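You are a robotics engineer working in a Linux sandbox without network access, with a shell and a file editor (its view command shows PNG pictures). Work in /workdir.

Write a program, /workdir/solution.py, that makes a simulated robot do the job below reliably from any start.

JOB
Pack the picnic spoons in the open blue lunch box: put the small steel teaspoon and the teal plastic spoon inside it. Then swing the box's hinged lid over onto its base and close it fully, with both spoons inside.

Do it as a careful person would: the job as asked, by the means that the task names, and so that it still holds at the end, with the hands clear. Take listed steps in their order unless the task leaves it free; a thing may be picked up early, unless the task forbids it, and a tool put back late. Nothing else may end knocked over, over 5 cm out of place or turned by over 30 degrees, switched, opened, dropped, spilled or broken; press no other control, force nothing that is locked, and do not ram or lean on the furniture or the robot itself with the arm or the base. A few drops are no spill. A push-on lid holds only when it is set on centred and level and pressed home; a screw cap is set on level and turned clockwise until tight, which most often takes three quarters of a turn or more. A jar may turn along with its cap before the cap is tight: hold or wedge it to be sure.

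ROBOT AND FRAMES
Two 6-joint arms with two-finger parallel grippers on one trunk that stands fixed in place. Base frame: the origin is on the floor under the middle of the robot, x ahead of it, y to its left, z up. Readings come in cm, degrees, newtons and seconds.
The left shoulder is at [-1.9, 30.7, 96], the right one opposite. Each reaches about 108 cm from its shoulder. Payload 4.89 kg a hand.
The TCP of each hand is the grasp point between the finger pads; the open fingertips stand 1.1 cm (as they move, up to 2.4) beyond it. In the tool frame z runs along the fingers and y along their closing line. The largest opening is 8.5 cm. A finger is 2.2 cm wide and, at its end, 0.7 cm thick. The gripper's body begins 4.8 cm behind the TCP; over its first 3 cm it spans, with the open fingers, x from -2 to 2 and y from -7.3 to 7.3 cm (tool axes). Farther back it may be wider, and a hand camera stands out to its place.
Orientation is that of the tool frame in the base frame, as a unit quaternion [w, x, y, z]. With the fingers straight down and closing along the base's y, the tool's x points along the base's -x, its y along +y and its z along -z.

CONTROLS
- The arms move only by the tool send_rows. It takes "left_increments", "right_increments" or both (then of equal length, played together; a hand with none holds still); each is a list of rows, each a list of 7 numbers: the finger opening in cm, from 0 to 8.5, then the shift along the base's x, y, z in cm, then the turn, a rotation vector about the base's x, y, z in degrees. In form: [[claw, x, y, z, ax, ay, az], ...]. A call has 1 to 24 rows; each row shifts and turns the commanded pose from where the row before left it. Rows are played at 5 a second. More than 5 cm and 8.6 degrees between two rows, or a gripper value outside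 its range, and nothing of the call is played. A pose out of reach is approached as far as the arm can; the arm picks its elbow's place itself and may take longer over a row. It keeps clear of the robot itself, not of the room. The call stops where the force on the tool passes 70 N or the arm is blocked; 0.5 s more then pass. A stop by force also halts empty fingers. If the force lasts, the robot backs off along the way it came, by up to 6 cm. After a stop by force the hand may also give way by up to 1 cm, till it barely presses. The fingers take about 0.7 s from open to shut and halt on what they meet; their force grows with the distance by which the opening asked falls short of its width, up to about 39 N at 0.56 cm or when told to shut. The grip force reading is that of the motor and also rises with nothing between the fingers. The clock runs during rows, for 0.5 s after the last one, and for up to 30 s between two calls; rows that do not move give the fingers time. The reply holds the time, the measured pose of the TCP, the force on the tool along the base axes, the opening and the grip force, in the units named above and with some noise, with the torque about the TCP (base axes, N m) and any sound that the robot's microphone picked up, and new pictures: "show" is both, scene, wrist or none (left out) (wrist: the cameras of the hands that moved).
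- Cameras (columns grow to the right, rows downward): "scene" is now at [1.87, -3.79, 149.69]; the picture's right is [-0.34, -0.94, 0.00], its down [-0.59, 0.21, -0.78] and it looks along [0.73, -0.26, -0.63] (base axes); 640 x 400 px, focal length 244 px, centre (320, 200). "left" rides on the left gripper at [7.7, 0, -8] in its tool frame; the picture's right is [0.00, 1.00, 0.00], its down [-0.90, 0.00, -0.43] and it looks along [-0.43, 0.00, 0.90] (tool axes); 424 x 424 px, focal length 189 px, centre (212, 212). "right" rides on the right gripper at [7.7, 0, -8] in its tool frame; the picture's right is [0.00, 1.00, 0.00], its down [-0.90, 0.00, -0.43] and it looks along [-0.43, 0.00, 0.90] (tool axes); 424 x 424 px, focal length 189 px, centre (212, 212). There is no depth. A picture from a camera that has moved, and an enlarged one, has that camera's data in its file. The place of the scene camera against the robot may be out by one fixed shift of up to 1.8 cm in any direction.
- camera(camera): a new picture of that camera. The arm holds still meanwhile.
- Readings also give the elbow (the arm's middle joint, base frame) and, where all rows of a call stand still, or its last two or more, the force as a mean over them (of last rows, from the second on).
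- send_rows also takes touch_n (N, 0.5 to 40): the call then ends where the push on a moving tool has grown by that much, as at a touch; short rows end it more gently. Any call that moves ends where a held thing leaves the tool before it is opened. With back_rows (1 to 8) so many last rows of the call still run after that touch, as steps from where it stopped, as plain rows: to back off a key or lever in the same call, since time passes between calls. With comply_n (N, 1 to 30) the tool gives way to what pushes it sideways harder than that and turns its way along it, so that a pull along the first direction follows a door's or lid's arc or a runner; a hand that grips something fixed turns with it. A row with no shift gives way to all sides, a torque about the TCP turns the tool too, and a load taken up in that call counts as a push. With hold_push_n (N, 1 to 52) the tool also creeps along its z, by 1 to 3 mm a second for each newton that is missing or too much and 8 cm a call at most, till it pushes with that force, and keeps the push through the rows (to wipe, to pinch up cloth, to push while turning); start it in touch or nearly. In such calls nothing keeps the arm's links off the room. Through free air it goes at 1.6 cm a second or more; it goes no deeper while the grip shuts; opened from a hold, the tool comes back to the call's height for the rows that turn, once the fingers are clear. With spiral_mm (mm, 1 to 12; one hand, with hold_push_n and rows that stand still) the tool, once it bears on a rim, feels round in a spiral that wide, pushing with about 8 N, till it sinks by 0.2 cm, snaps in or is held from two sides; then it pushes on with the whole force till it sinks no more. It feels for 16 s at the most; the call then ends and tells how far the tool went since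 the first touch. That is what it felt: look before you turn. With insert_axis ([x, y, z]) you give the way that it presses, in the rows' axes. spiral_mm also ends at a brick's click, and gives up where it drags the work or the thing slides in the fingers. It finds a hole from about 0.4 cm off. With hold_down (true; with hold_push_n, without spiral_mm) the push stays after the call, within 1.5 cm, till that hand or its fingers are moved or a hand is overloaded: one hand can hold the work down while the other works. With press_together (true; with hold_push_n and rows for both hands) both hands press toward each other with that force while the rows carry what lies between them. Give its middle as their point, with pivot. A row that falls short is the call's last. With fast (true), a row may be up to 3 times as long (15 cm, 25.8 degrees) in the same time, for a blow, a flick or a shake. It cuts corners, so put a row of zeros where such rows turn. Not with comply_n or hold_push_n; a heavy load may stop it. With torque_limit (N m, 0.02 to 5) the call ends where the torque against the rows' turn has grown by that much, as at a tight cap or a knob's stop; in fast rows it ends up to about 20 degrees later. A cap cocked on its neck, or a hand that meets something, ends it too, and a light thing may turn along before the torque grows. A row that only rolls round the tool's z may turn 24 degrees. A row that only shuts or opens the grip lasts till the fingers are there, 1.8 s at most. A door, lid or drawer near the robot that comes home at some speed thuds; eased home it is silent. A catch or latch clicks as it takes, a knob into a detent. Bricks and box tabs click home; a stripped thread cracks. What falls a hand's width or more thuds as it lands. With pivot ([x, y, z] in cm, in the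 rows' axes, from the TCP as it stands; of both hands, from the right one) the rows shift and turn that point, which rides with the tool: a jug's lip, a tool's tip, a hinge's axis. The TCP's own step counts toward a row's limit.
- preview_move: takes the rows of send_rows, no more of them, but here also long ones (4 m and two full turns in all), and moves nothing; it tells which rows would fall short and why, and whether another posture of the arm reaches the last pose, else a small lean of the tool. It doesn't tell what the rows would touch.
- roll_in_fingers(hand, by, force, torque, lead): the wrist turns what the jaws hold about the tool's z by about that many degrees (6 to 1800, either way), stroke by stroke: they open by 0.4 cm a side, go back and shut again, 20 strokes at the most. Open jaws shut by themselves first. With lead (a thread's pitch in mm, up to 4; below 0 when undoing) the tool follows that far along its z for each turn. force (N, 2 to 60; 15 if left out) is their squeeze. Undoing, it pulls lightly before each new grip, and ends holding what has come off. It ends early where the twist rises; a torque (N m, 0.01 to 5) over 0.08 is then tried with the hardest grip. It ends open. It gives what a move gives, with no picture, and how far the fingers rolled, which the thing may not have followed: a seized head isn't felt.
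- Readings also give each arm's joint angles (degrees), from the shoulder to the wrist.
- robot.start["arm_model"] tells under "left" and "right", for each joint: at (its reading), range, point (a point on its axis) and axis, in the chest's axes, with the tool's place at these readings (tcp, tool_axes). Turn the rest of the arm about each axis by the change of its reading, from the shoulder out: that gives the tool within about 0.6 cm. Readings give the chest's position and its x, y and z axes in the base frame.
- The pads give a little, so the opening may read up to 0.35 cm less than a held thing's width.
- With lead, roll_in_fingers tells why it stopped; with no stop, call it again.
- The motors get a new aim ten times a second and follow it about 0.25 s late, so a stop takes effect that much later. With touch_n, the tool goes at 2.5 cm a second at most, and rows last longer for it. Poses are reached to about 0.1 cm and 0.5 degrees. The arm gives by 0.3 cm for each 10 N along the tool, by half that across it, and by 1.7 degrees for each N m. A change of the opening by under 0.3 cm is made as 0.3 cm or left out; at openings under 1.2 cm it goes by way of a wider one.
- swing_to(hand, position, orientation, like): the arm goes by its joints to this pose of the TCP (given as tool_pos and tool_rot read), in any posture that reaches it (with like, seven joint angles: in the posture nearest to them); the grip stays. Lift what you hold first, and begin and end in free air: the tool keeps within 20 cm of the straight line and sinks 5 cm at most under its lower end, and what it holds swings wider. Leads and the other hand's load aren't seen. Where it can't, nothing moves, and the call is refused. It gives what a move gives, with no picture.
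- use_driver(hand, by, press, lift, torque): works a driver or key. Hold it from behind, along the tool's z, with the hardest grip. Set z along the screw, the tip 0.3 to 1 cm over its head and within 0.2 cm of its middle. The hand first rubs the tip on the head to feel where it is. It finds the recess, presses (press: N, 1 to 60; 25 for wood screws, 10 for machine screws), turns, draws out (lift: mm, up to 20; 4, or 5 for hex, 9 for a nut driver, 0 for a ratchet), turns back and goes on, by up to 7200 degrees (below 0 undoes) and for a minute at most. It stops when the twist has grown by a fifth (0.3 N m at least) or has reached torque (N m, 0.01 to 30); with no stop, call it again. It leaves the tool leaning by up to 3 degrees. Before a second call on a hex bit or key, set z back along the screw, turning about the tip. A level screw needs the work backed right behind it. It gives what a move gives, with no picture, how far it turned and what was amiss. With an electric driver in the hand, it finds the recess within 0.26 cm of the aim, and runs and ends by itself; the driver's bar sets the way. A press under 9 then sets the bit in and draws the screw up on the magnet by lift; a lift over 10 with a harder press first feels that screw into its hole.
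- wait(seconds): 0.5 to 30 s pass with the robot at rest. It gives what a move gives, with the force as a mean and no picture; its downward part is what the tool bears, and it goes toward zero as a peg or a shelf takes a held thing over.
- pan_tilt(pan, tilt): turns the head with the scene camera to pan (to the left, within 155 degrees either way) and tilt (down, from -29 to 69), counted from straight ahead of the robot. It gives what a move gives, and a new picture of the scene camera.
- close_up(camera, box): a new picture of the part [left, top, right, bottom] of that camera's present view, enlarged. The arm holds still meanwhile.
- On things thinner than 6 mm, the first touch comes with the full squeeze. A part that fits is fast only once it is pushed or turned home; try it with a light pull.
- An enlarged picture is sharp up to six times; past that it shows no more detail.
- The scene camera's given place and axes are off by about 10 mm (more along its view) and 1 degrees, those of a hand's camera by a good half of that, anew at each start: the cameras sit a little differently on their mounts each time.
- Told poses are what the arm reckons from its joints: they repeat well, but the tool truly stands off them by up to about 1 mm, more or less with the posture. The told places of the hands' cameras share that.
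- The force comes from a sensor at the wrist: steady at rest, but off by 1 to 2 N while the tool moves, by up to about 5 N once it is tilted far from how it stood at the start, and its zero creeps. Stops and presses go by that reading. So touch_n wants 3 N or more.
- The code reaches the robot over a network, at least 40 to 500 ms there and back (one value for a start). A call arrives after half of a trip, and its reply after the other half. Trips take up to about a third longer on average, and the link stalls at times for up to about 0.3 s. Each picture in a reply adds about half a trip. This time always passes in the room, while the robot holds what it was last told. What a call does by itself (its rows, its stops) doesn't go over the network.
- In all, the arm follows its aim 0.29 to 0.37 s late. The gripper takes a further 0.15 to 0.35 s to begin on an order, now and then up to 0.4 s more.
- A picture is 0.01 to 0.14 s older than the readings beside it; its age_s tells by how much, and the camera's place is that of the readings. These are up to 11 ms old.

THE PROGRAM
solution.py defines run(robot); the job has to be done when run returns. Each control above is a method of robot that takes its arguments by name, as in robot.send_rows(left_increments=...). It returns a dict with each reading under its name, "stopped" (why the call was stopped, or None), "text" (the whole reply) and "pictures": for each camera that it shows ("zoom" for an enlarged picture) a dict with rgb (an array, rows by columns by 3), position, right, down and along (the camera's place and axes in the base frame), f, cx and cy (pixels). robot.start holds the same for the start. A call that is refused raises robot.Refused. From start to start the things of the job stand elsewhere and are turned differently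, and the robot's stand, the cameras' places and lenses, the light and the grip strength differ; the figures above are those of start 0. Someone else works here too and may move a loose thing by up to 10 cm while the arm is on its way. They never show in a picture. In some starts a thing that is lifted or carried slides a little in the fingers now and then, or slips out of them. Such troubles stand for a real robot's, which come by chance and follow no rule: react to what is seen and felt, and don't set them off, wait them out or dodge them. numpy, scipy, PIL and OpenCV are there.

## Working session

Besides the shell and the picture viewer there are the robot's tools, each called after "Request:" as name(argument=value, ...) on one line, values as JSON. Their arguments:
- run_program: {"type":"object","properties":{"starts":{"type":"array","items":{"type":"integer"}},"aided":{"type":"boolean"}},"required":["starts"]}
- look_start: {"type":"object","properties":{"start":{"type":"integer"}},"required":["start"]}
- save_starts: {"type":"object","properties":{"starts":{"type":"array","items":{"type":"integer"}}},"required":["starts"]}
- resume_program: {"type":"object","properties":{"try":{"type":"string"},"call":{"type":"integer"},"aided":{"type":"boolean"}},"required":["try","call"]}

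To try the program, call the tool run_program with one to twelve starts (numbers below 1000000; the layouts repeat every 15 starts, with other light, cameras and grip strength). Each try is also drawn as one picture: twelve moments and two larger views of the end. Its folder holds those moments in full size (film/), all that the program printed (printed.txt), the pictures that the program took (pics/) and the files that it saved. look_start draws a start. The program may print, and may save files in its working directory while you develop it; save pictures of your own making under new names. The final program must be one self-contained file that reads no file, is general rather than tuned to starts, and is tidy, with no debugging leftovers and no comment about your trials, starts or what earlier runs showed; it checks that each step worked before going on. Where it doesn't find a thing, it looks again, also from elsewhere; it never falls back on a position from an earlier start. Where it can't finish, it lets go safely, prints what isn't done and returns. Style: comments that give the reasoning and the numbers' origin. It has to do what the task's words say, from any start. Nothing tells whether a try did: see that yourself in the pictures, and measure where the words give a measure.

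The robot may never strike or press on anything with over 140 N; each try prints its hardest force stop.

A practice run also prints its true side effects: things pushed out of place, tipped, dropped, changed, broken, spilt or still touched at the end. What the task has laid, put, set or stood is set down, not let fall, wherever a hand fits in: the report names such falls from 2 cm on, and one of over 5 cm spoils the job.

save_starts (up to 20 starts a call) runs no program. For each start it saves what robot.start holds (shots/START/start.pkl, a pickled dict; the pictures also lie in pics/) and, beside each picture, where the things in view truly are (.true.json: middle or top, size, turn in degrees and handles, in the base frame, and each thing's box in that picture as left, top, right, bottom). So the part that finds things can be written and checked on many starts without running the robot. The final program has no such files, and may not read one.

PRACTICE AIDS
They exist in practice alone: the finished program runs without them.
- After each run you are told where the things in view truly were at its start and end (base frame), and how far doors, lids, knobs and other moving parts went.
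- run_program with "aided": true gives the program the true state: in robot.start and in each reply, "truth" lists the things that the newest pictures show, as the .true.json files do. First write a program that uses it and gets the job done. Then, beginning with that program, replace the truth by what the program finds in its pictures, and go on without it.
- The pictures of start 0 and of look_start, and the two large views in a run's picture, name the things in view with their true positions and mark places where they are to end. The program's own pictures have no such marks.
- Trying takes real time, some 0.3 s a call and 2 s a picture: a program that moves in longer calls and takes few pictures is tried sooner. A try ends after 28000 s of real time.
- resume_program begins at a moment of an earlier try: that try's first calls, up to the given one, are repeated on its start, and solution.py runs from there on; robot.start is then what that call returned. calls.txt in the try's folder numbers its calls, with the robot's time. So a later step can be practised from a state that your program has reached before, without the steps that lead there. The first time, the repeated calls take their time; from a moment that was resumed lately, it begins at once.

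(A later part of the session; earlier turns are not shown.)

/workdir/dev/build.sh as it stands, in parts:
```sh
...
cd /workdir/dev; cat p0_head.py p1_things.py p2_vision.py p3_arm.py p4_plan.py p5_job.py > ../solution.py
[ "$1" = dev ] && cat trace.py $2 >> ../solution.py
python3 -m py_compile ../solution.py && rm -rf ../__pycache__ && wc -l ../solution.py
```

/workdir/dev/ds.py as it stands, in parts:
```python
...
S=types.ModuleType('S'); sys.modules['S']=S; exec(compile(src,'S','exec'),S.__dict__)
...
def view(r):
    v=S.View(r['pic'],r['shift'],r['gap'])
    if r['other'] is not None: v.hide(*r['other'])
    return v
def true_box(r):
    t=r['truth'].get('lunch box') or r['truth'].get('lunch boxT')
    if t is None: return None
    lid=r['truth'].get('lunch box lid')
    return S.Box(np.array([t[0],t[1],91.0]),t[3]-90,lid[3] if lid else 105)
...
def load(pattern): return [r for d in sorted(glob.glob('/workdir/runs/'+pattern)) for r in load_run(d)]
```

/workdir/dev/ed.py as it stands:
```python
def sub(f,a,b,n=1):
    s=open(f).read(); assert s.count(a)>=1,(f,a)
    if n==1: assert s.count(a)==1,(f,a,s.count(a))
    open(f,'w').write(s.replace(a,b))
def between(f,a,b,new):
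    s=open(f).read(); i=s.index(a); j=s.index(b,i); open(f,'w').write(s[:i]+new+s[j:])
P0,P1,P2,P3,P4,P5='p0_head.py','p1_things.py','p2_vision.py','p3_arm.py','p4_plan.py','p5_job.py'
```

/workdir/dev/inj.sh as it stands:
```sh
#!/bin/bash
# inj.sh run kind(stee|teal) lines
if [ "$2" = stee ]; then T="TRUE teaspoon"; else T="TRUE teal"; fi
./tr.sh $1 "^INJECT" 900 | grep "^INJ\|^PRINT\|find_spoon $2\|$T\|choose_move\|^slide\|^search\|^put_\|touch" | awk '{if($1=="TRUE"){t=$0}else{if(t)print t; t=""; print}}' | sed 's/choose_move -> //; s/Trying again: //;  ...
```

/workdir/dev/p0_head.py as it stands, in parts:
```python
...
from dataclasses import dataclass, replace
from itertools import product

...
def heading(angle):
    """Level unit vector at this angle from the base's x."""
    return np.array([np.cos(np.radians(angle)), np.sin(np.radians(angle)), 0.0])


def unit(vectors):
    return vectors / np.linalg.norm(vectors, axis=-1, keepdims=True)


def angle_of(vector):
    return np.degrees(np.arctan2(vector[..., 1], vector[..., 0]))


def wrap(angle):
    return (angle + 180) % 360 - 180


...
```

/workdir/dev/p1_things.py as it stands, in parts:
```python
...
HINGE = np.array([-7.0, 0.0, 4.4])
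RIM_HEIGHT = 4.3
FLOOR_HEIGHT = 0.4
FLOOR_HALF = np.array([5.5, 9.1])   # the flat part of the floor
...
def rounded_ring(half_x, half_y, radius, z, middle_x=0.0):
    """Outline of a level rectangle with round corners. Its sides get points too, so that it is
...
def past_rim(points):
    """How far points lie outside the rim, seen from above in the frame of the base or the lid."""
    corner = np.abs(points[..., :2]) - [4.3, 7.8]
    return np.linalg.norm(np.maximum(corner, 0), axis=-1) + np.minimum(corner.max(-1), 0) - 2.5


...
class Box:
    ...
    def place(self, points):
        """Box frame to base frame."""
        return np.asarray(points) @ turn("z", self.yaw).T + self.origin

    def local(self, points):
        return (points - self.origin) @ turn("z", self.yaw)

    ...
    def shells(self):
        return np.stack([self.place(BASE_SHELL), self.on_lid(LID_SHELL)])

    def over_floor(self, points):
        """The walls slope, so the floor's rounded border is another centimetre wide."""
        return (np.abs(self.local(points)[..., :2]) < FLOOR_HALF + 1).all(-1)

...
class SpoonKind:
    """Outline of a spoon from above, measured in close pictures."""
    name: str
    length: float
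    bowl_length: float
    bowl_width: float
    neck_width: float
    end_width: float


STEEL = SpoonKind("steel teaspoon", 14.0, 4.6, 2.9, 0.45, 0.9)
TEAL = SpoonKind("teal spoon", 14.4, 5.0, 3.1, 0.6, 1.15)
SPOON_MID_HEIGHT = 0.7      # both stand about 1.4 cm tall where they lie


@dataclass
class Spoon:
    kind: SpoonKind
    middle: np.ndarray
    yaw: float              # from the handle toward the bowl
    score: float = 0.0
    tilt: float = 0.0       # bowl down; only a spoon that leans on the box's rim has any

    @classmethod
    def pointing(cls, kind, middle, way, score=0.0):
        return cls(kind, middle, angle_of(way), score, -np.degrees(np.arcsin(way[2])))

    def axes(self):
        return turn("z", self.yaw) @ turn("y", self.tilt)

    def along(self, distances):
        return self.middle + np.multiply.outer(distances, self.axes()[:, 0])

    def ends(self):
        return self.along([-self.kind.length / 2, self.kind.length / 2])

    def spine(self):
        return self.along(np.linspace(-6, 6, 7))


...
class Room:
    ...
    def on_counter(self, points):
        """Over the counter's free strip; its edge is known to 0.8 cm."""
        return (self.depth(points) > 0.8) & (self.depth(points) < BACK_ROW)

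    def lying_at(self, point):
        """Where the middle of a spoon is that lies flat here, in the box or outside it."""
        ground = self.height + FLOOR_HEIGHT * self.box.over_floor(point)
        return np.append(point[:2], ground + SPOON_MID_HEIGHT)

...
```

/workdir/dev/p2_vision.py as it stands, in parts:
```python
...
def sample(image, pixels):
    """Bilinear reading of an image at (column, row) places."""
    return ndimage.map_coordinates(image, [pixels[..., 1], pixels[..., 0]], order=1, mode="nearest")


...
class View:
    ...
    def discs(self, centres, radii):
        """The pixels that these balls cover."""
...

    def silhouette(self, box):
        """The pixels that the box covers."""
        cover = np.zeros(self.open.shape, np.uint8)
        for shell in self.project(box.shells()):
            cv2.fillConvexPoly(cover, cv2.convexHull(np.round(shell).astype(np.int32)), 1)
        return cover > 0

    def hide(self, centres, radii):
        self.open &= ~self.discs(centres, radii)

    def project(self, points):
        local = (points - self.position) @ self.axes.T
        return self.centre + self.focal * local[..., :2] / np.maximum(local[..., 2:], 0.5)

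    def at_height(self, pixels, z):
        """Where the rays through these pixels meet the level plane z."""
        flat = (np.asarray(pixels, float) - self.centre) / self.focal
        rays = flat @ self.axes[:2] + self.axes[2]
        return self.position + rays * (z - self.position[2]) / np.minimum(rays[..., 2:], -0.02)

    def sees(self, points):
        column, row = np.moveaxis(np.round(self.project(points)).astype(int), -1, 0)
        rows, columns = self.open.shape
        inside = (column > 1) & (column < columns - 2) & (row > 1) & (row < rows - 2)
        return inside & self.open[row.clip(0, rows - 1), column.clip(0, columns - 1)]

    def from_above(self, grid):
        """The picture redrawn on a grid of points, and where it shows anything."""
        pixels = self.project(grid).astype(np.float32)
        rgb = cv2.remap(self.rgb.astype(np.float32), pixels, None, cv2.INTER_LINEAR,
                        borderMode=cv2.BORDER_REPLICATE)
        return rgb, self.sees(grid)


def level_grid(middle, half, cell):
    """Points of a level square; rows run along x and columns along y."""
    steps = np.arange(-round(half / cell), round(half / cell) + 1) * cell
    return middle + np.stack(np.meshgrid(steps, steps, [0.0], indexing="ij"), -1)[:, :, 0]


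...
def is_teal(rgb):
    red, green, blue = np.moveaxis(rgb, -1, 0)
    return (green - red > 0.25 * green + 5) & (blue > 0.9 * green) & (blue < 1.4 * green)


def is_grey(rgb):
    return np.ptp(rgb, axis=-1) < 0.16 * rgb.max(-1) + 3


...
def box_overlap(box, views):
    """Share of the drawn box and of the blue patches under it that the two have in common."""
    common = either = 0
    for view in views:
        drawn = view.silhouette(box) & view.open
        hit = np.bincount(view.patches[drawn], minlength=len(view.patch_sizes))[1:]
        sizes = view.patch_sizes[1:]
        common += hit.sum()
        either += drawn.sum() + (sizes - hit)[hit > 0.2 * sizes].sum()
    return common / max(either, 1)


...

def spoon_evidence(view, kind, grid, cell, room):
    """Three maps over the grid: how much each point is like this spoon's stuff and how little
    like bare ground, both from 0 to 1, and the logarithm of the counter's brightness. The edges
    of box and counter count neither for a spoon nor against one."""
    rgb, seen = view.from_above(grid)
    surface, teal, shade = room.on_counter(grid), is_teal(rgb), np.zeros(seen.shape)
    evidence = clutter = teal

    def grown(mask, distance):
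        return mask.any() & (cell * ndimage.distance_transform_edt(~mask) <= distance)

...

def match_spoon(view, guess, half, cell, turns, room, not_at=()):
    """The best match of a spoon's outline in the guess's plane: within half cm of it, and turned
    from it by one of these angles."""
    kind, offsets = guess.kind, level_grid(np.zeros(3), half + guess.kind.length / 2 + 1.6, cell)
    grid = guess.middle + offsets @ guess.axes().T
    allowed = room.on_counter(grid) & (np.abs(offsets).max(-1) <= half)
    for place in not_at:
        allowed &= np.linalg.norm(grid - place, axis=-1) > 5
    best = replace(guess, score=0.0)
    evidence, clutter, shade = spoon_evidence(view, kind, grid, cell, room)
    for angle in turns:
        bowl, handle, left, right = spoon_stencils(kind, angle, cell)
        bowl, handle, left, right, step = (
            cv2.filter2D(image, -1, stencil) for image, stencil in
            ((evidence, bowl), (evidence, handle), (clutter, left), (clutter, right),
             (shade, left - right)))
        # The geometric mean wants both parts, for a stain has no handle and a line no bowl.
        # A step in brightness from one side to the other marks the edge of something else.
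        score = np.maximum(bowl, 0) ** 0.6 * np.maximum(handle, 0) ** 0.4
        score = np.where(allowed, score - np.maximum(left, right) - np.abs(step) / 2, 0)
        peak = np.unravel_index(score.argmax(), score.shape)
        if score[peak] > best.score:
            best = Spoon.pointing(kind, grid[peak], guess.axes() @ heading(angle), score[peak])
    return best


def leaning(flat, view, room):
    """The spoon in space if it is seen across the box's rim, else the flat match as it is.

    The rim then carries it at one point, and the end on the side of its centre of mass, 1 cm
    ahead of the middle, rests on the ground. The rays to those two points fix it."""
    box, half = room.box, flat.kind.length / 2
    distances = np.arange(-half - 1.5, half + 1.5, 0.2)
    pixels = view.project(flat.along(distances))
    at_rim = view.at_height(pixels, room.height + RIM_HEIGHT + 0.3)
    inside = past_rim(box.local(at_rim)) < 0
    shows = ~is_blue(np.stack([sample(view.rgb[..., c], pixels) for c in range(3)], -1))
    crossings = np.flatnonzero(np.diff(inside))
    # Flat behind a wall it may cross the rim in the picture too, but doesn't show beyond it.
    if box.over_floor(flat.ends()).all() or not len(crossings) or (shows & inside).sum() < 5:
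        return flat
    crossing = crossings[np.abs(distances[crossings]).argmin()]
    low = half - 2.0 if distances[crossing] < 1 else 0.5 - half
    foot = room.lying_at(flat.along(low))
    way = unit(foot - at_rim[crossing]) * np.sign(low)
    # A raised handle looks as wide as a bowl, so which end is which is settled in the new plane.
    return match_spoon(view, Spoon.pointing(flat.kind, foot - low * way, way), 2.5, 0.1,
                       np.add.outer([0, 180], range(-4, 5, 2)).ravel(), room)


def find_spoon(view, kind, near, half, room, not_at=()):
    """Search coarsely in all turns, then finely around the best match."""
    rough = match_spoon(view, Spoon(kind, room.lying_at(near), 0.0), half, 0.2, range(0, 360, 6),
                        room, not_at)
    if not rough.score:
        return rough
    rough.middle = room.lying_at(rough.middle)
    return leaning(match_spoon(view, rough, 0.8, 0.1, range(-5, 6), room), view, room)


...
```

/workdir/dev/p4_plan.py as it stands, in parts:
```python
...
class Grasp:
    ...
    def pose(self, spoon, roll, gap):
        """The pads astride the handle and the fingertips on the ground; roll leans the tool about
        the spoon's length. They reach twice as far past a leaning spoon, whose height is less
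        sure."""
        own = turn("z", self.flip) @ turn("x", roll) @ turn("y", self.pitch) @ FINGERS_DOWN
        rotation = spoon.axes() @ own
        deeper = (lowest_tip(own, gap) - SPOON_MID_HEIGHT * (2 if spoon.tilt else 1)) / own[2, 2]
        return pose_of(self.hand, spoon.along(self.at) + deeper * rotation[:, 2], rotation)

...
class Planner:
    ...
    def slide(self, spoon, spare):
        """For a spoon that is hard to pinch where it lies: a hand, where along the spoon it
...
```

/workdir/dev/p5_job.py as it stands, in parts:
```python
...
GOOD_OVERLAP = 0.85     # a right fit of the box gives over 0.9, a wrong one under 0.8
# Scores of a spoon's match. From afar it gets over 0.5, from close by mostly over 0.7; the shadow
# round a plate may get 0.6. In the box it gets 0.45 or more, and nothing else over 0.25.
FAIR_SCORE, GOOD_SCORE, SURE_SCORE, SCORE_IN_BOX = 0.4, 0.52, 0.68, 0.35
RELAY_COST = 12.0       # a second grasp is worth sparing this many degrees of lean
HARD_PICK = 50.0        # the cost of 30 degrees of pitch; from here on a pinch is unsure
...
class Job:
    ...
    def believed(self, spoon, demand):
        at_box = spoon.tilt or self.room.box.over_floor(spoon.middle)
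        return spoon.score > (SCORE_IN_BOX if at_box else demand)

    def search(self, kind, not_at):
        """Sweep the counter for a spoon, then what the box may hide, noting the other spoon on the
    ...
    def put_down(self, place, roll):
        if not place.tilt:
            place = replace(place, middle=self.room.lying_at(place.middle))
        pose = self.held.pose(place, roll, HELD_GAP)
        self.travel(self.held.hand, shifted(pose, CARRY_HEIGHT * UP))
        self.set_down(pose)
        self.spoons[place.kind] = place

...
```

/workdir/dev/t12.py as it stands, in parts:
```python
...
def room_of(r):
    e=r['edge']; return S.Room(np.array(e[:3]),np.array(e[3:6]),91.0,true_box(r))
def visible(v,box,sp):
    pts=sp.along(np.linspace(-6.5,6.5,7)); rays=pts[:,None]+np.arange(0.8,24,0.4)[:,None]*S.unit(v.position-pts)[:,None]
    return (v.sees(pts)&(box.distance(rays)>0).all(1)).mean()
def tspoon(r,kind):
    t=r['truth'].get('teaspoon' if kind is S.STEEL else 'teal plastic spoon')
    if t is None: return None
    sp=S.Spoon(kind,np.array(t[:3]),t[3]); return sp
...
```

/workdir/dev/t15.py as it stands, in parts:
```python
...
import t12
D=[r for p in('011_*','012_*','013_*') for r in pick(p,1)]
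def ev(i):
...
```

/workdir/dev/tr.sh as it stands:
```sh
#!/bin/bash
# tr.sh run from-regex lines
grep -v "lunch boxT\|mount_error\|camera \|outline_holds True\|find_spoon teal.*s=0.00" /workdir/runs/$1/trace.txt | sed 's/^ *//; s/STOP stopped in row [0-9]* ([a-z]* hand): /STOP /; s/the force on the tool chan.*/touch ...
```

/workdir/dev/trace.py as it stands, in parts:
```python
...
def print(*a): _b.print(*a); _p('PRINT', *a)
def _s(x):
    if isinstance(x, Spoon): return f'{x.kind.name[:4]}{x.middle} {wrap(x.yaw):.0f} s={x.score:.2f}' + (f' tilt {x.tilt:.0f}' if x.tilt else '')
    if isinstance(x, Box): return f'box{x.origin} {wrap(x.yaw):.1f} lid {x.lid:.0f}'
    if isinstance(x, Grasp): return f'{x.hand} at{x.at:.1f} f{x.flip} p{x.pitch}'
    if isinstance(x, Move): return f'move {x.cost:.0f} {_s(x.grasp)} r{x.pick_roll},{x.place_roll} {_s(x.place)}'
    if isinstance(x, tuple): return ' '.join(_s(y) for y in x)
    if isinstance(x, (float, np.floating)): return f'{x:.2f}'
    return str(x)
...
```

```bash
cd /workdir/dev; for r in 6:stee 8:stee 11:stee; do echo == $r; ./inj.sh 017_start${r%:*} ${r#*:} 90 | grep -v "^#" | head -36; done; grep -B12 "find_spoon stee.* -52 s=0.70" ../runs/017_start3/trace.txt | grep camera
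```

```text
== 6:stee
INJECT [5.4 1.5 6.8] -36.57173050892311
TRUE teaspoon [67.6, 0.3, 91.7] 175.0 0
PRINT the steel teaspoon slipped out of the fingers.
see stee[70.6 -4.5 91.5] 57 s=0.18
move 23 left at-1.5 f180 p10 r0,0.0
PRINT the teal spoon slipped out of the fingers.
see stee[ 68.3 -26.2  91.5] 165 s=0.12
see stee[67.3  0.1 91.5] 176 s=0.91
see stee[67.4  0.  91.5] 174 s=0.86
move 25 right at-1.5 f0 p0 r0,0.0
TRUE teaspoon [68.1, 0.2, 91.7] 174.0 18
PRINT the steel teaspoon slipped out of the fingers.
see stee[ 67.7 -26.4  91.5] 165 s=0.21
move 25 right at-1.5 f180 p-10 r0,0.0
PRINT the teal spoon slipped out of the fingers.
see stee[ 68.1 -25.2  91.5] 165 s=0.19
see stee[67.9  0.1 91.5] 174 s=0.96
see stee[68.4  0.3 91.5] 173 s=0.98
move 24 right at-1.5 f180 p0 r0,0.0
TRUE teaspoon [69.8, 0.9, 91.7] -177.0 1
PRINT the steel teaspoon slipped out of the fingers.
TRUE teaspoon [69.8, 0.9, 91.7] -177.0 0
see stee[66.1 -1.5 92.6] 108 s=0.24 tilt 25
move 29 left at-1.5 f0 p-10 r0,0.0
put_in_box t 235.9
see stee[ 82.6 -20.   91.9] 74 s=0.09
see stee[69.5  0.8 91.5] -178 s=0.94
see stee[69.9  1.  91.5] -178 s=0.96
move 20 left at-1.5 f180 p0 r0,0.0
TRUE teaspoon [69.8, 1.0, 99.0] -178.0 0
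put_in_box t 286.1
TRUE teaspoon [74.0, -17.8, 96.7] -15.0 14
TRUE teaspoon [74.0, -17.8, 92.1] -15.0 13
see stee[ 73.9 -18.1  91.9] -16 s=0.85
TRUE teaspoon [73.9, -18.0, 92.1] -15.0 13
PRINT Done: both spoons are in the lunch box and its lid is latched.
== 8:stee
INJECT [ 4.9 -7.5  6.8] 91.52297065264707
TRUE teaspoon [73.9, -27.2, 94.5] 142.0 29
PRINT the steel teaspoon slipped out of the fingers.
see stee[ 73.5 -26.9  94.1] 141 s=0.48 tilt 26
see stee[ 73.8 -27.   94.4] 141 s=0.81 tilt 26
move 50 right at-6.0 f180 p0 r0,0.0
TRUE teaspoon [73.9, -27.2, 101.8] 142.0 29
put_in_box t 147.0
TRUE teaspoon [63.6, -28.0, 97.4] 143.0 3
TRUE teaspoon [63.6, -28.1, 92.1] 142.0 13
see stee[ 57.8 -24.2  94. ] -33 s=0.20 tilt 24
see stee[ 63.7 -27.9  92.1] 146 s=0.36
see stee[ 63.9 -28.3  92.1] 146 s=0.69
move 59 right at-1.5 f180 p0 r-8,0.0
TRUE teaspoon [64.0, -27.6, 99.3] 148.0 21
put_in_box t 185.3
TRUE teaspoon [62.8, -28.4, 96.8] 143.0 25
TRUE teaspoon [62.6, -28.7, 92.1] 143.0 13
see stee[ 56.4 -25.4  94.1] -22 s=0.34 tilt 24
see stee[ 62.3 -28.4  92.1] 150 s=0.41
see stee[ 63.1 -29.   92.1] 147 s=0.73
move 59 right at-1.5 f180 p0 r-8,0.0
TRUE teaspoon [63.1, -28.1, 99.3] 148.0 17
put_in_box t 229.3
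TRUE teaspoon [62.6, -28.3, 96.7] 142.0 20
TRUE teaspoon [62.6, -28.3, 92.1] 142.0 18
see stee[ 63.1 -28.5  92.1] 141 s=0.88
TRUE teaspoon [62.5, -28.4, 92.1] 142.0 18
PRINT Done: both spoons are in the lunch box and its lid is latched.
== 11:stee
INJECT [-3.5  5.4  6.8] -24.557276275683392
PRINT the teal spoon slipped out of the fingers.
see stee[ 65.9 -15.9  91.7] -148 s=0.15
see stee[70.2  3.5 91.7] -123 s=0.96
see stee[70.   3.4 91.7] -124 s=0.93
move 17 right at-1.5 f0 p0 r0,0.0
TRUE teaspoon [68.3, -4.6, 91.7] -121.0 0
PRINT the fingers missed the steel teaspoon.
see stee[ 63.7 -12.8  91.7] 61 s=0.38
move 33 right at0.0 f0 p0 r0,0.0
put_in_box t 240.6
see stee[ 62.8 -13.   91.7] 55 s=0.35
see stee[70.  -1.7 91.7] -121 s=0.36
search t 263.8
see stee[97.7 14.1 91.7] -44 s=0.53
see stee[95.7 21.1 91.7] -109 s=0.28
search t 281.1
see stee[68.3 -4.6 91.7] -120 s=0.96
see stee[68.4 -4.6 91.7] -120 s=0.88
move 20 right at-1.5 f180 p0 r0,0.0
TRUE teaspoon [69.4, -3.1, 91.7] -130.0 1
PRINT the steel teaspoon slipped out of the fingers.
TRUE teaspoon [69.3, -3.1, 91.7] -130.0 5
see stee[ 64.  -10.7  91.7] 58 s=0.42
see stee[69.1 -3.  91.7] -129 s=0.93
see stee[69.5 -3.1 91.7] -130 s=0.90
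move 25 left at-1.5 f180 p0 r0,0.0
TRUE teaspoon [69.4, -3.1, 99.0] -130.0 3
put_in_box t 361.2
TRUE teaspoon [75.9, -22.6, 96.9] -97.0 23
TRUE teaspoon [76.0, -22.5, 92.1] -97.0 18
see stee[ 76.1 -22.7  92.1] -96 s=0.95
TRUE teaspoon [76.1, -22.5, 92.1] -97.0 18
PRINT Done: both spoons are in the lunch box and its lid is latched.
      #68 camera right
      #70 camera right
```

```bash
cd /workdir/dev; cat > t16.py <<'EOF'
# show views where find_spoon result matches a regex:  run 'regex' ...
from t12 import *
import re
cols=[];rows=[]
for a in sys.argv[1:]:
    run,pat=a.split(':',1); L=open(f'../runs/{run}/trace.txt').read().split('\n')
    i=[i for i,l in enumerate(L) if re.search(pat,l)][0]
    n=int([re.search(r'#(\d+) camera',l) for l in L[:i] if 'camera' in l][-1][1])
    r=[r for r in load(run) if r['n']==n][0]; v=view(r); room=room_of(r); sp=tspoon(r,S.STEEL); print(run,n,sp.middle,v.position)
    g=S.level_grid(room.lying_at(v.at_height(v.project(sp.middle),91.7)),12.5,0.1); rgb,_=v.from_above(g); e,cl,sh=S.spoon_evidence(v,S.STEEL,g,0.1,room)
    cols.append(np.vstack([(rgb*1.3).clip(0,255),np.dstack([cl*255,e*255,(sh-sh.mean())*250+100]).clip(0,255)]))
Image.fromarray(np.hstack(cols).astype('uint8')).save('../v/a.png')
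EOF
python3 t16.py '017_start8:-33 s=0.20' '017_start8:146 s=0.36' '017_start3:134 s=0.47' '017_start3:-52 s=0.70' '017_start3:-62 s=0.85'
```

```text
017_start8 85 [ 63.6 -28.1  92.1] [ 63.7 -24.9 117.3]
017_start8 87 [ 63.6 -28.1  92.1] [ 66.4 -30.8 122.9]
017_start3 68 [ 79.9 -28.1  94.8] [ 77.3 -21.3 117.3]
017_start3 70 [ 79.9 -28.1  94.8] [ 80.6 -28.7 115.6]
017_start3 170 [ 79.2 -27.2  95.2] [ 78.5 -22.6 115.5]
```

View /workdir/v/a.png

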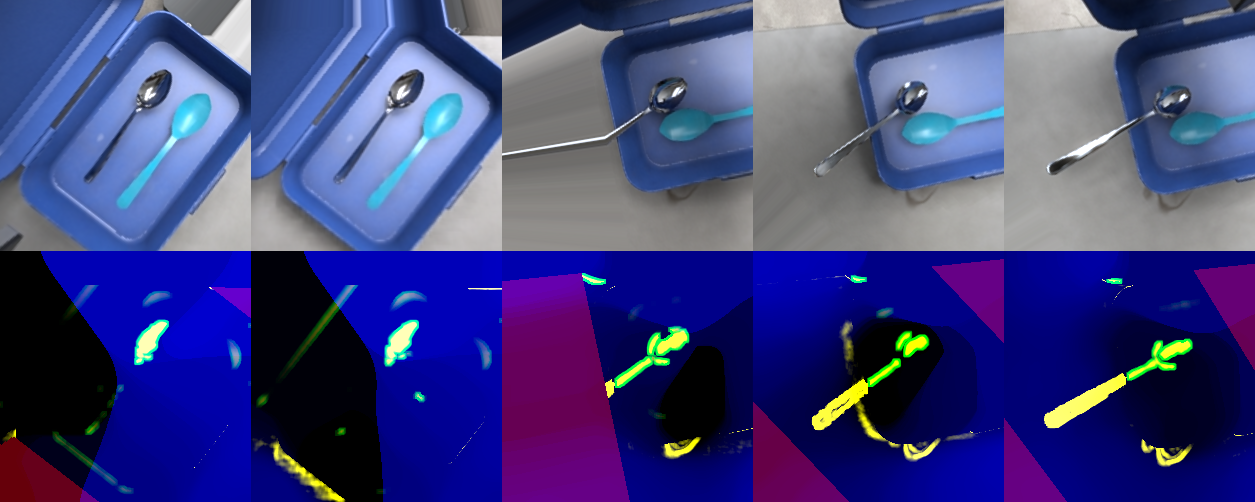

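```bash
cd /workdir/dev; cat > e.py <<'EOF'
from ed import *
between(P2,'    def silhouette','    def hide','''    def cover(self, *shells):
        """The pixels that these convex bodies cover."""
        cover = np.zeros(self.open.shape, np.uint8)
        for shell in shells:
            corners = np.round(self.project(shell)).astype(np.int32)
            cv2.fillConvexPoly(cover, cv2.convexHull(corners), 1)
        return cover > 0

''')
sub(P2,"view.silhouette(box) & view.open","view.cover(*box.shells()) & view.open")
between(P2,'def spoon_evidence','def match_spoon','''def grown(mask, cells):
    return mask.any() & (ndimage.distance_transform_edt(~mask) <= cells)


def around(image, mask, cell):
    """The median of the masked part over 5 cm, which is that of the ground and not of a spoon."""
    nearest = ndimage.distance_transform_edt(~mask, return_indices=True)[1]
    image = image[tuple(nearest)].clip(0, 255).astype(np.uint8)
    return cv2.medianBlur(image, int(2.5 / cell) * 2 + 1).astype(float)


def box_maps(view, box, grid):
    """Where on the grid the picture has the box, the slot at its hinge, and its flat floor."""
    base, lid = box.shells()
    floor = view.cover(box.place(rounded_ring(*FLOOR_HALF - 0.3, 2.0, FLOOR_HEIGHT)))
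    floor &= view.cover(box.place(rounded_ring(6.3, 9.8, 2.3, RIM_HEIGHT))) & ~view.cover(lid)
    hinge = box.place(HINGE + np.outer(np.linspace(-11, 11, 45), [0, 1, 0]))
    return [sample(cover * 1.0, view.project(grid)) > 0.5
            for cover in (view.cover(base, lid), view.discs(hinge, [0.7] * len(hinge)), floor)]


def spoon_evidence(view, kind, grid, cell, room):
    """Three maps over the grid: how much each point is like this spoon's stuff and how little
    like bare ground, both from 0 to 1, and the logarithm of the counter's brightness. The edges
    of box and counter count neither for a spoon nor against one."""
    rgb, seen = view.from_above(grid)
    surface, teal, shade = room.on_counter(grid), is_teal(rgb), np.zeros(seen.shape)
    evidence = clutter = teal
    if kind is STEEL:
        disc, off_teal = np.ones((round(0.2 / cell) * 2 + 1,) * 2), ~grown(teal, 0.4 / cell)
        drawn, slot, floor = box_maps(view, room.box, grid)
        tint = 255 * (rgb[..., 2] - rgb[..., :2].max(-1)) / (rgb[..., 2] + 20)
        blue = (tint > 25) & grown(drawn, 1.5 / cell)       # the box has over 50, the counter 0
        on_box = ~grown(~grown(blue, 2.5 / cell), 2.6 / cell) & ~grown(~drawn, 0.3 / cell)
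        off_box = surface & ~grown(blue | on_box, 0.3 / cell)
        # Steel mirrors the room, so it is far darker or lighter than its ground and changes
        # sharply from point to point. The ground's own grain stays under 25 % and 10 %; the 10
        # added to the brightness keep the camera's noise in deep shade under that, too.
        light = rgb.mean(2).clip(0, 245) + 10
        counter = around(light, off_box & seen, cell).clip(10)
        ground = np.where(floor, around(light, floor & off_teal & seen, cell).clip(10), counter)
        apart = 3 * np.abs(light / ground - 1) - 0.75
        sharp = 8 * cv2.morphologyEx(light, cv2.MORPH_GRADIENT, disc) / counter - 0.75
        # The box's walls are lit unevenly; there steel shows only by lacking the blue.
        lacking = 2 - 2.5 * tint / around(tint, blue, cell).clip(25)
        against_box = np.maximum(lacking, apart * floor).clip(0, 1) * (on_box & ~slot & off_teal)
        against_counter = np.maximum(apart, sharp).clip(0, 1) * (off_box & off_teal)
        # Its flanks, about 2 mm wide, mirror the box and are added. Colour beside it on the
        # counter means cloth or plates.
        evidence = np.maximum(cv2.dilate(against_box, disc), against_counter)
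        clutter = np.maximum(against_box + against_counter,
                             0.8 * (off_box & off_teal & ~is_grey(rgb)))
        shade = np.log(counter)
    return np.float32([evidence * seen * surface, np.where(seen, clutter, 0.4) * surface, shade])


''')
sub(P2,"            best = Spoon.pointing(kind, grid[peak], guess.axes() @ heading(angle), score[peak])\n",
"            best = guess.laid(grid[peak], guess.axes() @ heading(angle), score=score[peak])\n")
between(P2,'def leaning','def find_spoon','''def rim_poses(flat, line, crossings, room):
    """How a spoon that is seen along this line on the ground may rest on the rim at these points:
    with an end on the ground, or on two walls. Its centre of mass, 1 cm ahead of the middle,
    must lie between the two, give or take the 1 cm to which that is known."""
    half, poses = flat.kind.length / 2, []
    for rest, foot, low in product(crossings, map(room.lying_at, line), (half - 2, 0.5 - half)):
        if abs(low - 1) - 1 < np.linalg.norm(foot - rest) < abs(low) + half:
            way = unit(foot - rest) * np.sign(low)
            poses.append(flat.laid(foot - low * way, way, on_rim=True))
    for a, b in permutations(crossings, 2):
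        way = unit(b - a)
        poses += [flat.laid(a + shift * way, way, on_rim=True)
                  for shift in np.arange(max(np.linalg.norm(b - a) - half, -2), half, 0.3)
                  if shift < np.linalg.norm(b - a)]
    return poses


def in_space(flat, view, room):
    """The match on the ground as it is or, if the spoon is seen across the box's rim, that of its
    possible poses which is as wide, all along its line, as the picture shows it."""
    box, steps = room.box, np.arange(-70, 71) * 0.2
    line = flat.along(steps)
    at_rim = view.at_height(view.project(line), room.height + RIM_HEIGHT + 0.3)
    inside = past_rim(box.local(at_rim)) < 0
    if box.over_floor(flat.ends()).all() or not inside[np.abs(steps) < 8].any():
        return flat
    grid = flat.middle + level_grid(np.zeros(3), 14, 0.2) @ flat.axes().T
    widths = 0.2 * spoon_evidence(view, flat.kind, grid, 0.2, room)[0, :, np.abs(steps) < 2.5].sum(0)
    # Behind a wall a spoon may meet the rim in the picture too, but doesn't show beyond it.
    if (widths[inside] > 0.5).sum() < 5:
        return flat
    own = np.linspace(-0.5, 0.5, 29) * flat.kind.length

    def misfit(spoon):
        points = spoon.along(own)
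        larger = (view.position[2] - flat.middle[2]) / (view.position[2] - points[:, 2:])
        seen_at = (view.position + larger * (points - view.position) - flat.middle) @ flat.axes()
        order = seen_at[:, 0].argsort()
        drawn = flat.kind.width(own) * larger[:, 0] + 0.3       # blur widens it by 3 mm
        drawn = np.interp(steps, seen_at[order, 0], drawn[order], 0, 0)
        return np.abs(drawn - widths)[view.sees(line)].sum()

    best = min([flat, *rim_poses(flat, line, at_rim[1:][np.diff(inside)], room)], key=misfit)
    return match_spoon(view, best, 0.8, 0.1, range(-4, 5), room)


''')
sub(P2,"return leaning(match_spoon","return in_space(match_spoon")
sub(P0,"from itertools import product","from itertools import permutations, product")
sub(P1,'''    end_width: float

''','''    end_width: float

    def width(self, along):
        """At these distances from the middle toward the bowl."""
        half, neck = self.length / 2, self.length / 2 - self.bowl_length
        ahead = (2 * along - half - neck) / self.bowl_length
        return np.maximum(self.bowl_width * np.sqrt((1 - ahead ** 2).clip(0)),
                          np.interp(along, [-half, neck], [self.end_width, self.neck_width]))

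''')
between(P1,"    tilt: float = 0.0 ","    def axes",'''    on_rim: bool = False    # of the box; else it lies flat on the ground
    tilt: float = 0.0       # bowl down

    def laid(self, middle, way, **more):
        return replace(self, middle=middle, yaw=angle_of(way), tilt=-np.degrees(np.arcsin(way[2])),
                       **more)

''')
sub(P4,"spoon.tilt","spoon.on_rim",0); sub(P5,"spoon.tilt","spoon.on_rim",0); sub(P5,"place.tilt","place.on_rim",0)
sub('trace.py',"if x.tilt else","if x.on_rim else")
EOF
python3 e.py; cat > t17.py <<'EOF'
# spoons at the box: all near views
from t12 import *
import t12
def pick2(pattern):
    D=[];seen=set()
    for r in load(pattern):
        if r['held'] or r['edge'] is None or true_box(r) is None or true_box(r).lid<90 or r['tcp'][0]<47: continue
        for kind in (S.STEEL,S.TEAL):
            sp=tspoon(r,kind)
            if sp is None or S.past_rim(true_box(r).local(sp.middle))>8 or np.linalg.norm(sp.middle-r['pic']['position'])>40: continue
            key=(r['run'],kind.name,r['hand'],*np.round(r['tcp']/3),*np.round(sp.middle/2))
            if key not in seen: seen.add(key); D.append((r,kind))
    return D
D=[x for p in sys.argv[1].split(',') for x in pick2(p)]
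def ev(i):
    r,kind=D[i]; v=view(r); room=room_of(r); sp=tspoon(r,kind); b=room.box
    if v.sees(sp.spine()).mean()<0.8 or (sp.middle[2]<92.9 and visible(v,b,sp)<0.8): return []
    f=S.find_spoon(v,kind,sp.middle+[1,1,0],9,room)
    cat='lean' if sp.middle[2]>92.9 else 'in' if b.over_floor(sp.middle) else 'by'
    return [(cat,kind.name[:4],round(float(f.score),2),r['run'],r['n'],f.middle-sp.middle,round(S.wrap(f.yaw-sp.yaw)),f.on_rim,round(f.tilt))]
S.cv2.setNumThreads(1)
with Pool(2) as p: R=[x for o in p.map(ev,range(len(D))) for x in o]
for cat in ('in','by','lean'):
  for k in ('stee','teal'):
    X=sorted((x for x in R if x[:2]==(cat,k)),key=lambda x:x[2])
    bad=[x for x in X if np.linalg.norm(x[5])>1.3 or abs(x[6])>8 or x[7]!=(cat=='lean')]
    print(cat,k,len(X),[x[2] for x in X[:6]],'bad',len(bad), 'med err',np.median([np.abs(x[5]) for x in X],0) if X else '')
    for x in bad[:8]: print('   ',*x[2:])
EOF
time python3 t17.py '013_*,015_*,017_*'
```

```text
in stee 35 [0.4, 0.42, 0.43, 0.5, 0.64, 0.67] bad 0 med err [0.2 0.1 0. ]
in teal 48 [0.69, 0.71, 0.83, 0.85, 0.89, 0.92] bad 0 med err [0.1 0.1 0. ]
by stee 18 [0.75, 0.75, 0.8, 0.8, 0.85, 0.86] bad 0 med err [0.1 0.1 0. ]
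by teal 10 [0.84, 0.84, 0.9, 0.97, 0.97, 0.98] bad 0 med err [0.2 0.1 0. ]
lean stee 16 [0.0, 0.58, 0.61, 0.65, 0.67, 0.68] bad 6 med err [0.3 0.3 0.3]
    0.0 013_start30 121 [-0.9  2.   1.9] -28 True 63
    0.58 017_start3 173 [ 0.5 -0.8 -3.5] -1 False 0
    0.61 017_start3 154 [ 0.3 -0.9 -3.5] -4 False 0
    0.67 017_start3 175 [ 0.6 -0.4 -3.5] 0 False 0
    0.68 017_start3 75 [ 0.2 -0.7 -3.1] -3 False 0
    0.81 017_start3 157 [ 0.3 -0.2 -3.5] -1 False 0
lean teal 7 [0.78, 0.79, 0.94, 0.97, 0.98, 0.98] bad 1 med err [0.1 0.2 0.2]
    0.79 017_start1 42 [-0.3  0.1 -2.2] 1 False 0
real	1m4.132s
user	1m59.142s
sys	0m0.350s
```

```bash
cd /workdir/dev; cat > t18.py <<'EOF'
from t12 import *
cols=[]
for a in sys.argv[1:]:
    run,n=a.split(':'); r=[r for r in load(run) if r['n']==int(n)][0]; v=view(r); room=room_of(r); sp=tspoon(r,S.STEEL)
    g=S.level_grid(room.lying_at(v.at_height(v.project(sp.middle),91.7)),11,0.1); rgb,_=v.from_above(g); e,cl,sh=S.spoon_evidence(v,S.STEEL,g,0.1,room)
    f=S.find_spoon(v,S.STEEL,sp.middle,9,room); print(a,v.position,sp.middle,f.middle,round(f.score,2))
    im=np.vstack([(rgb*1.3).clip(0,255),np.dstack([cl*255,e*255,(sh-sh.mean())*250+100]).clip(0,255)]).astype('uint8').copy()
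    for p in f.along(np.linspace(-7,7,8)):
        q=(v.at_height(v.project(p),g[0,0,2])-g[0,0])/0.1; S.cv2.circle(im,(int(q[1]),int(q[0])),1,(255,0,0),-1)
    cols.append(im)
Image.fromarray(np.hstack(cols)).save('../v/a.png')
EOF
sed -i 's/    for x in bad\[:8\]/    for x in (bad+X[:4*(cat=="in" and k=="stee")])[:8]/' t17.py; python3 t17.py '013_*,017_*' | head -6; python3 t18.py 017_start3:173 017_start3:75 017_start3:157 013_start30:121
```

```text
in stee 25 [0.64, 0.72, 0.84, 0.89, 0.89, 0.9] bad 0 med err [0.2 0.1 0. ]
    0.64 013_start49 130 [0.4 0.  0. ] 3 False 0
    0.72 013_start27 105 [ 0.4 -0.1  0. ] 4 False 0
    0.84 013_start32 54 [ 0.5 -0.4  0. ] -1 False 0
    0.89 017_start1 67 [-0.2  0.2  0. ] 3 False 0
in teal 47 [0.69, 0.71, 0.83, 0.85, 0.89, 0.92] bad 0 med err [0.1 0.1 0. ]
017_start3:173 [ 80.9 -30.1 113.9] [ 79.2 -27.2  95.2] [ 79.6 -27.9  91.7] 0.58
017_start3:75 [ 81.2 -29.9 114.1] [ 79.9 -28.1  94.8] [ 80.1 -28.8  91.7] 0.68
017_start3:157 [ 81.2 -30.7 115.1] [ 79.2 -27.2  95.2] [ 79.6 -27.5  91.7] 0.8
013_start30:121 [ 68.9   0.8 129.3] [ 69.  -17.8  94.7] [ 68.1 -15.8  96.6] 0.0
```

View /workdir/v/a.png

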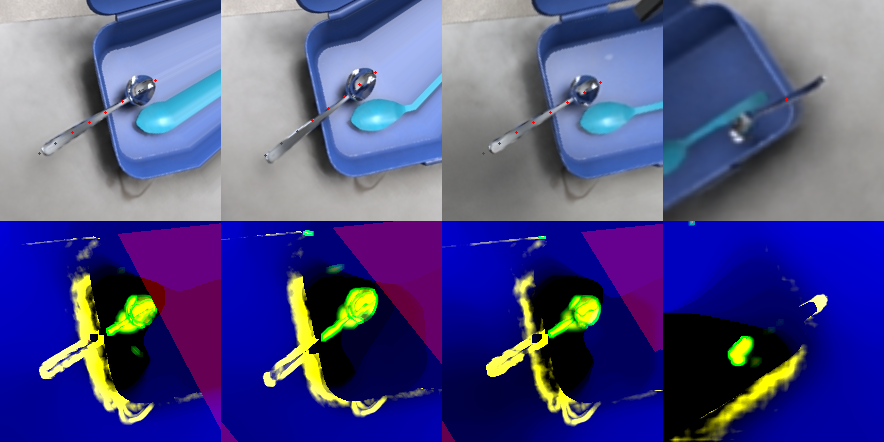

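```bash
cd /workdir/dev; cat > e.py <<'EOF'
from ed import *
sub(P2,'''    best = min([flat, *rim_poses(flat, line, at_rim[1:][np.diff(inside)], room)], key=misfit)
    return match_spoon(view, best, 0.8, 0.1, range(-4, 5), room)
''','''    poses = rim_poses(flat, line, at_rim[1:][np.diff(inside)], room)
    poses += [flat] * int(past_rim(box.local(flat.ends())).max() < 0)
    return match_spoon(view, min(poses, key=misfit, default=flat), 0.8, 0.1, range(-4, 5), room)
''')
sub(P2,"if abs(low - 1) - 1 < np.linalg.norm(foot - rest) < abs(low) + half:","if max(abs(low - 1) - 1, 5) < np.linalg.norm(foot - rest) < abs(low) + half:")
sub(P2,'''must lie between the two, give or take the 1 cm to which that is known."""''','''must lie between the two, give or take 1 cm. Steeper than 45 degrees it would slide."""''')
EOF
python3 e.py; python3 t17.py '013_start30,015_*,017_*'
```

```text
in stee 22 [0.4, 0.42, 0.43, 0.5, 0.67, 0.81] bad 0 med err [0.1 0.1 0. ]
    0.4 015_start0 67 [ 0.1 -0.4  0. ] 0 False 0
    0.42 015_start0 146 [ 0.1 -0.1  0. ] -4 False 0
    0.43 015_start0 148 [ 0.2 -0.2  0. ] 1 False 0
    0.5 015_start0 95 [ 0.  -0.2  0. ] 1 False 0
in teal 31 [0.89, 0.92, 0.94, 0.94, 0.94, 0.95] bad 0 med err [0.1 0.1 0. ]
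by stee 17 [0.75, 0.75, 0.8, 0.8, 0.85, 0.86] bad 0 med err [0.1 0.1 0. ]
by teal 10 [0.84, 0.84, 0.9, 0.97, 0.97, 0.98] bad 0 med err [0.2 0.1 0. ]
lean stee 16 [0.35, 0.63, 0.65, 0.72, 0.76, 0.77] bad 0 med err [0.2 0.2 0.2]
lean teal 7 [0.7, 0.78, 0.94, 0.97, 0.98, 0.98] bad 0 med err [0.1 0.2 0.1]
```

```bash
cd /workdir/dev; python3 t18.py 015_start0:67 015_start0:146 015_start0:148 015_start0:95 013_start49:130
```

```text
015_start0:67 [ 80.2 -18.4 113.7] [ 68.1 -28.6  92.1] [ 68.2 -29.   92.1] 0.4
015_start0:146 [ 78.2 -10.7 113.4] [ 67.5 -29.   92.1] [ 67.6 -29.1  92.1] 0.42
015_start0:148 [ 78.8 -16.8 113.6] [ 67.5 -29.   92.1] [ 67.7 -29.2  92.1] 0.43
015_start0:95 [ 78.4 -22.5 113.6] [ 67.5 -29.   92.1] [ 67.5 -29.2  92.1] 0.5
013_start49:130 [ 80.4 -15.7 115.4] [ 91.9 -11.2  92.1] [ 92.3 -11.2  92.1] 0.64
```

View /workdir/v/a.png

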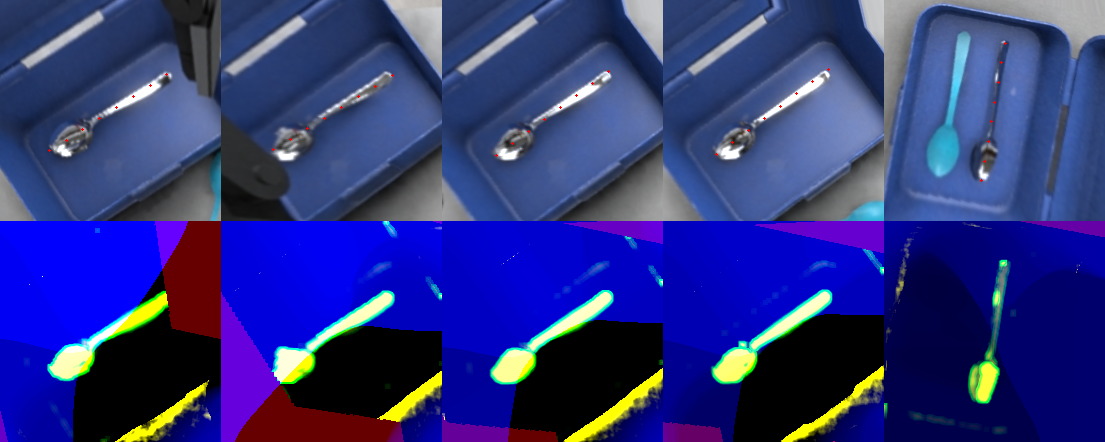

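```bash
cd /workdir/dev; cat > e.py <<'EOF'
from ed import *
between(P2,"        # Steel mirrors the room","        # Its flanks",'''        # Steel mirrors the room, so it is far darker or lighter than its ground and changes
        # sharply from point to point. The counter's own grain stays under 25 % and 10 %, that of
        # the box's floor under 12 %; the 10 added keep the noise in deep shade under that, too.
        light = rgb.mean(2).clip(0, 245) + 10
        counter = around(light, off_box & seen, cell).clip(10)
        apart = 3 * np.abs(light / counter - 1) - 0.75
        sharp = 8 * cv2.morphologyEx(light, cv2.MORPH_GRADIENT, disc) / counter - 0.75
        against_counter = np.maximum(apart, sharp).clip(0, 1) * (off_box & off_teal)
        apart = 5 * np.abs(light / around(light, floor & off_teal & seen, cell).clip(10) - 1) - 0.6
        # The box's walls are lit unevenly; there steel shows only by lacking the blue.
        lacking = 2 - 2.5 * tint / around(tint, blue, cell).clip(25)
        against_box = np.maximum(lacking, apart * floor).clip(0, 1) * (on_box & ~slot & off_teal)
''')
sub(P2,"    best = replace(guess, score=0.0)\n","    best, outside = replace(guess, score=0.0), past_rim(room.box.local(grid)) > 0\n")
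sub(P2,'''        # A step in brightness from one side to the other marks the edge of something else.
        score = np.maximum(bowl, 0) ** 0.6 * np.maximum(handle, 0) ** 0.4
        score = np.where(allowed, score - np.maximum(left, right) - np.abs(step) / 2, 0)
''','''        # A step in the counter's brightness from side to side marks the edge of something else.
        score = np.maximum(bowl, 0) ** 0.6 * np.maximum(handle, 0) ** 0.4
        score = allowed * (score - np.maximum(left, right) - outside * np.abs(step) / 2)
''')
EOF
python3 e.py; python3 t17.py '013_*,015_*,017_*'; sed -i "s/('011_\*','012_\*','013_\*')/('011_*','012_*','013_*','015_*','017_*')/" t15.py; python3 t15.py | head -13
```

```text
in stee 35 [0.83, 0.9, 0.9, 0.92, 0.93, 0.93] bad 0 med err [0.1 0.1 0. ]
    0.83 015_start0 121 [0.3 0.3 0. ] 4 False 0
    0.9 015_start0 146 [ 0.2 -0.1  0. ] -1 False 0
    0.9 017_start1 67 [-0.3  0.2  0. ] 3 False 0
    0.92 015_start0 67 [ 0.2 -0.3  0. ] 2 False 0
in teal 48 [0.69, 0.71, 0.83, 0.85, 0.89, 0.92] bad 0 med err [0.1 0.1 0. ]
by stee 18 [0.75, 0.75, 0.8, 0.8, 0.85, 0.86] bad 0 med err [0.1 0.1 0. ]
by teal 10 [0.84, 0.84, 0.9, 0.97, 0.97, 0.98] bad 0 med err [0.2 0.1 0. ]
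lean stee 16 [0.5, 0.54, 0.56, 0.75, 0.83, 0.83] bad 2 med err [0.2 0.2 0.2]
    0.54 017_start3 154 [ 1.  -2.  -0.8] -6 True -27
    0.56 017_start3 173 [ 1.2 -1.7 -0.7] -1 True -28
lean teal 7 [0.7, 0.78, 0.94, 0.97, 0.98, 0.98] bad 0 med err [0.1 0.2 0.1]
steel teaspoon True 58 tilted 9 maxend [ 5.7 14.3]
   0.09 013_start30 75 [4.1 7.6 3.4] -24 [ 0.2 -0.9] 177 [ 5.4 13.8]
   0.43 017_start3 32 [ 0.1 -8.8  3.5] 33 [-0.7  0.5] 2 [ 3.  13.9]
   0.44 017_start3 86 [ 0.2 -8.5  3.4] 33 [-0.7  0.7] 2 [ 3.1 13.7]
   0.55 013_start30 55 [3.8 8.  3.3] 30 [ 0.2 -0.9] 2 [ 4.9 14. ]
   0.57 017_start3 68 [ 0.4 -8.6  3.5] 32 [-0.5  0.7] -1 [ 3.  13.9]
steel teaspoon False 25 tilted 9 maxend 
   0.37 017_start11 79 [-5.9 -9.7  1.1] 0 [ 10.9 -17.2] 101 [12.6 11.8]
   0.29 011_start10 54 [0.6 2.6 1.1] 0 [  1.5 -20.8] 72 [2.3 9.4]
   0.25 011_start10 46 [-10.6  -0.3   0.7] 0 [ 3.8 -9.5] 58 [10.6  7.3]
   0.25 017_start11 90 [ 9.  -5.2  3.3] 29 [ -2.8 -11.5] -54 [15.   6.5]
   0.21 017_start11 42 [ 8.9 -3.7  3.4] 28 [ -4.6 -21. ] -35 [14.4  6.5]
teal spoon True 64 tilted 7 maxend [10.1 14.6]
```

```bash
cd /workdir/dev; cat > e.py <<'EOF'
from ed import *
sub(P2,'''    widths = 0.2 * spoon_evidence(view, flat.kind, grid, 0.2, room)[0, :, np.abs(steps) < 2.5].sum(0)
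''','''    evidence = spoon_evidence(view, flat.kind, grid, 0.2, room)[0]
    widths = 0.2 * evidence[:, np.abs(steps) < 2].sum(1)
    # What also shows beside that strip is the wall's shadow, and tells nothing.
    weights = view.sees(line) * (1 - evidence[:, np.abs(np.abs(steps) - 2.4) < 0.5].max(1))
''')
sub(P2,"        return np.abs(drawn - widths)[view.sees(line)].sum()","        return np.abs(drawn - widths) @ weights")
between(P5,"# Scores of a spoon's match","RELAY_COST",'''# Scores of a spoon's match. From afar it gets over 0.5, from close by mostly over 0.7; the shadow
# round a plate may get 0.6. In the box or on its rim nothing else gets 0.4.
FAIR_SCORE, GOOD_SCORE, SURE_SCORE = 0.4, 0.52, 0.68
''')
sub(P5,"(SCORE_IN_BOX if at_box else demand)","(FAIR_SCORE if at_box else demand)")
EOF
python3 e.py; python3 t17.py '013_start30,017_*' | grep -A6 "^lean"; python3 t18.py 013_start30:75 013_start30:55 017_start3:154 017_start3:32
```

```text
lean stee 16 [0.5, 0.54, 0.56, 0.61, 0.75, 0.83] bad 3 med err [0.2 0.2 0.2]
    0.54 017_start3 154 [ 1.  -2.  -0.8] -6 True -27
    0.56 017_start3 173 [ 1.2 -1.7 -0.7] -1 True -28
    0.61 017_start3 175 [ 1.2 -2.1 -0.7] 4 True -24
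lean teal 7 [0.7, 0.78, 0.94, 0.97, 0.98, 0.98] bad 0 med err [0.1 0.2 0.1]
013_start30:75 [ 68.9 -26.1 118. ] [ 69.  -17.8  94.7] [ 69.1 -18.8  94.4] 0.11
013_start30:55 [ 69.2 -25.6 117.9] [ 68.4 -17.7  94.7] [ 68.6 -18.6  94.3] 0.56
017_start3:154 [ 81.  -29.8 114.3] [ 79.2 -27.2  95.2] [ 80.2 -29.2  94.4] 0.54
017_start3:32 [ 76.2 -17.2 117.2] [ 79.9 -28.1  94.8] [ 79.2 -27.6  94.5] 0.43
```

View /workdir/v/a.png

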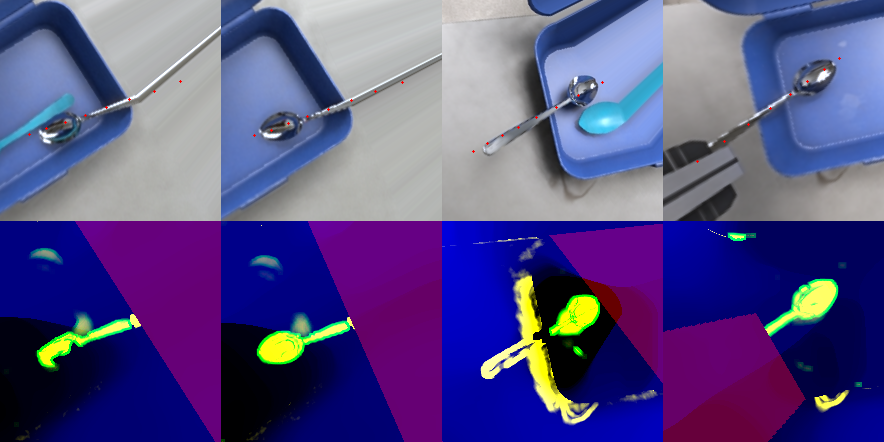

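```bash
cd /workdir/dev; for d in 1.0 0.3; do sed -i -E "s/map\(room.lying_at, line\), \(.*\)\):/map(room.lying_at, line), (half - $d, 0.5 - half)):/" p2_vision.py; python3 t17.py '013_start30,017_start[138]' | grep -A6 "^lean"; done
```

```text
lean stee 16 [0.54, 0.54, 0.56, 0.74, 0.82, 0.84] bad 2 med err [0.2 0.1 0.2]
    0.54 017_start3 154 [ 1.  -2.  -0.8] -6 True -27
    0.56 017_start3 173 [ 1.2 -1.7 -0.7] -1 True -28
lean teal 4 [0.68, 0.93, 0.98, 0.98] bad 0 med err [0.1 0.1 0.3]
lean stee 16 [0.55, 0.56, 0.75, 0.76, 0.82, 0.83] bad 1 med err [0.1 0.1 0.3]
    0.56 017_start3 173 [ 1.2 -1.7 -0.7] -1 True -28
lean teal 4 [0.68, 0.92, 0.96, 0.98] bad 0 med err [0.1 0.1 0.4]
```

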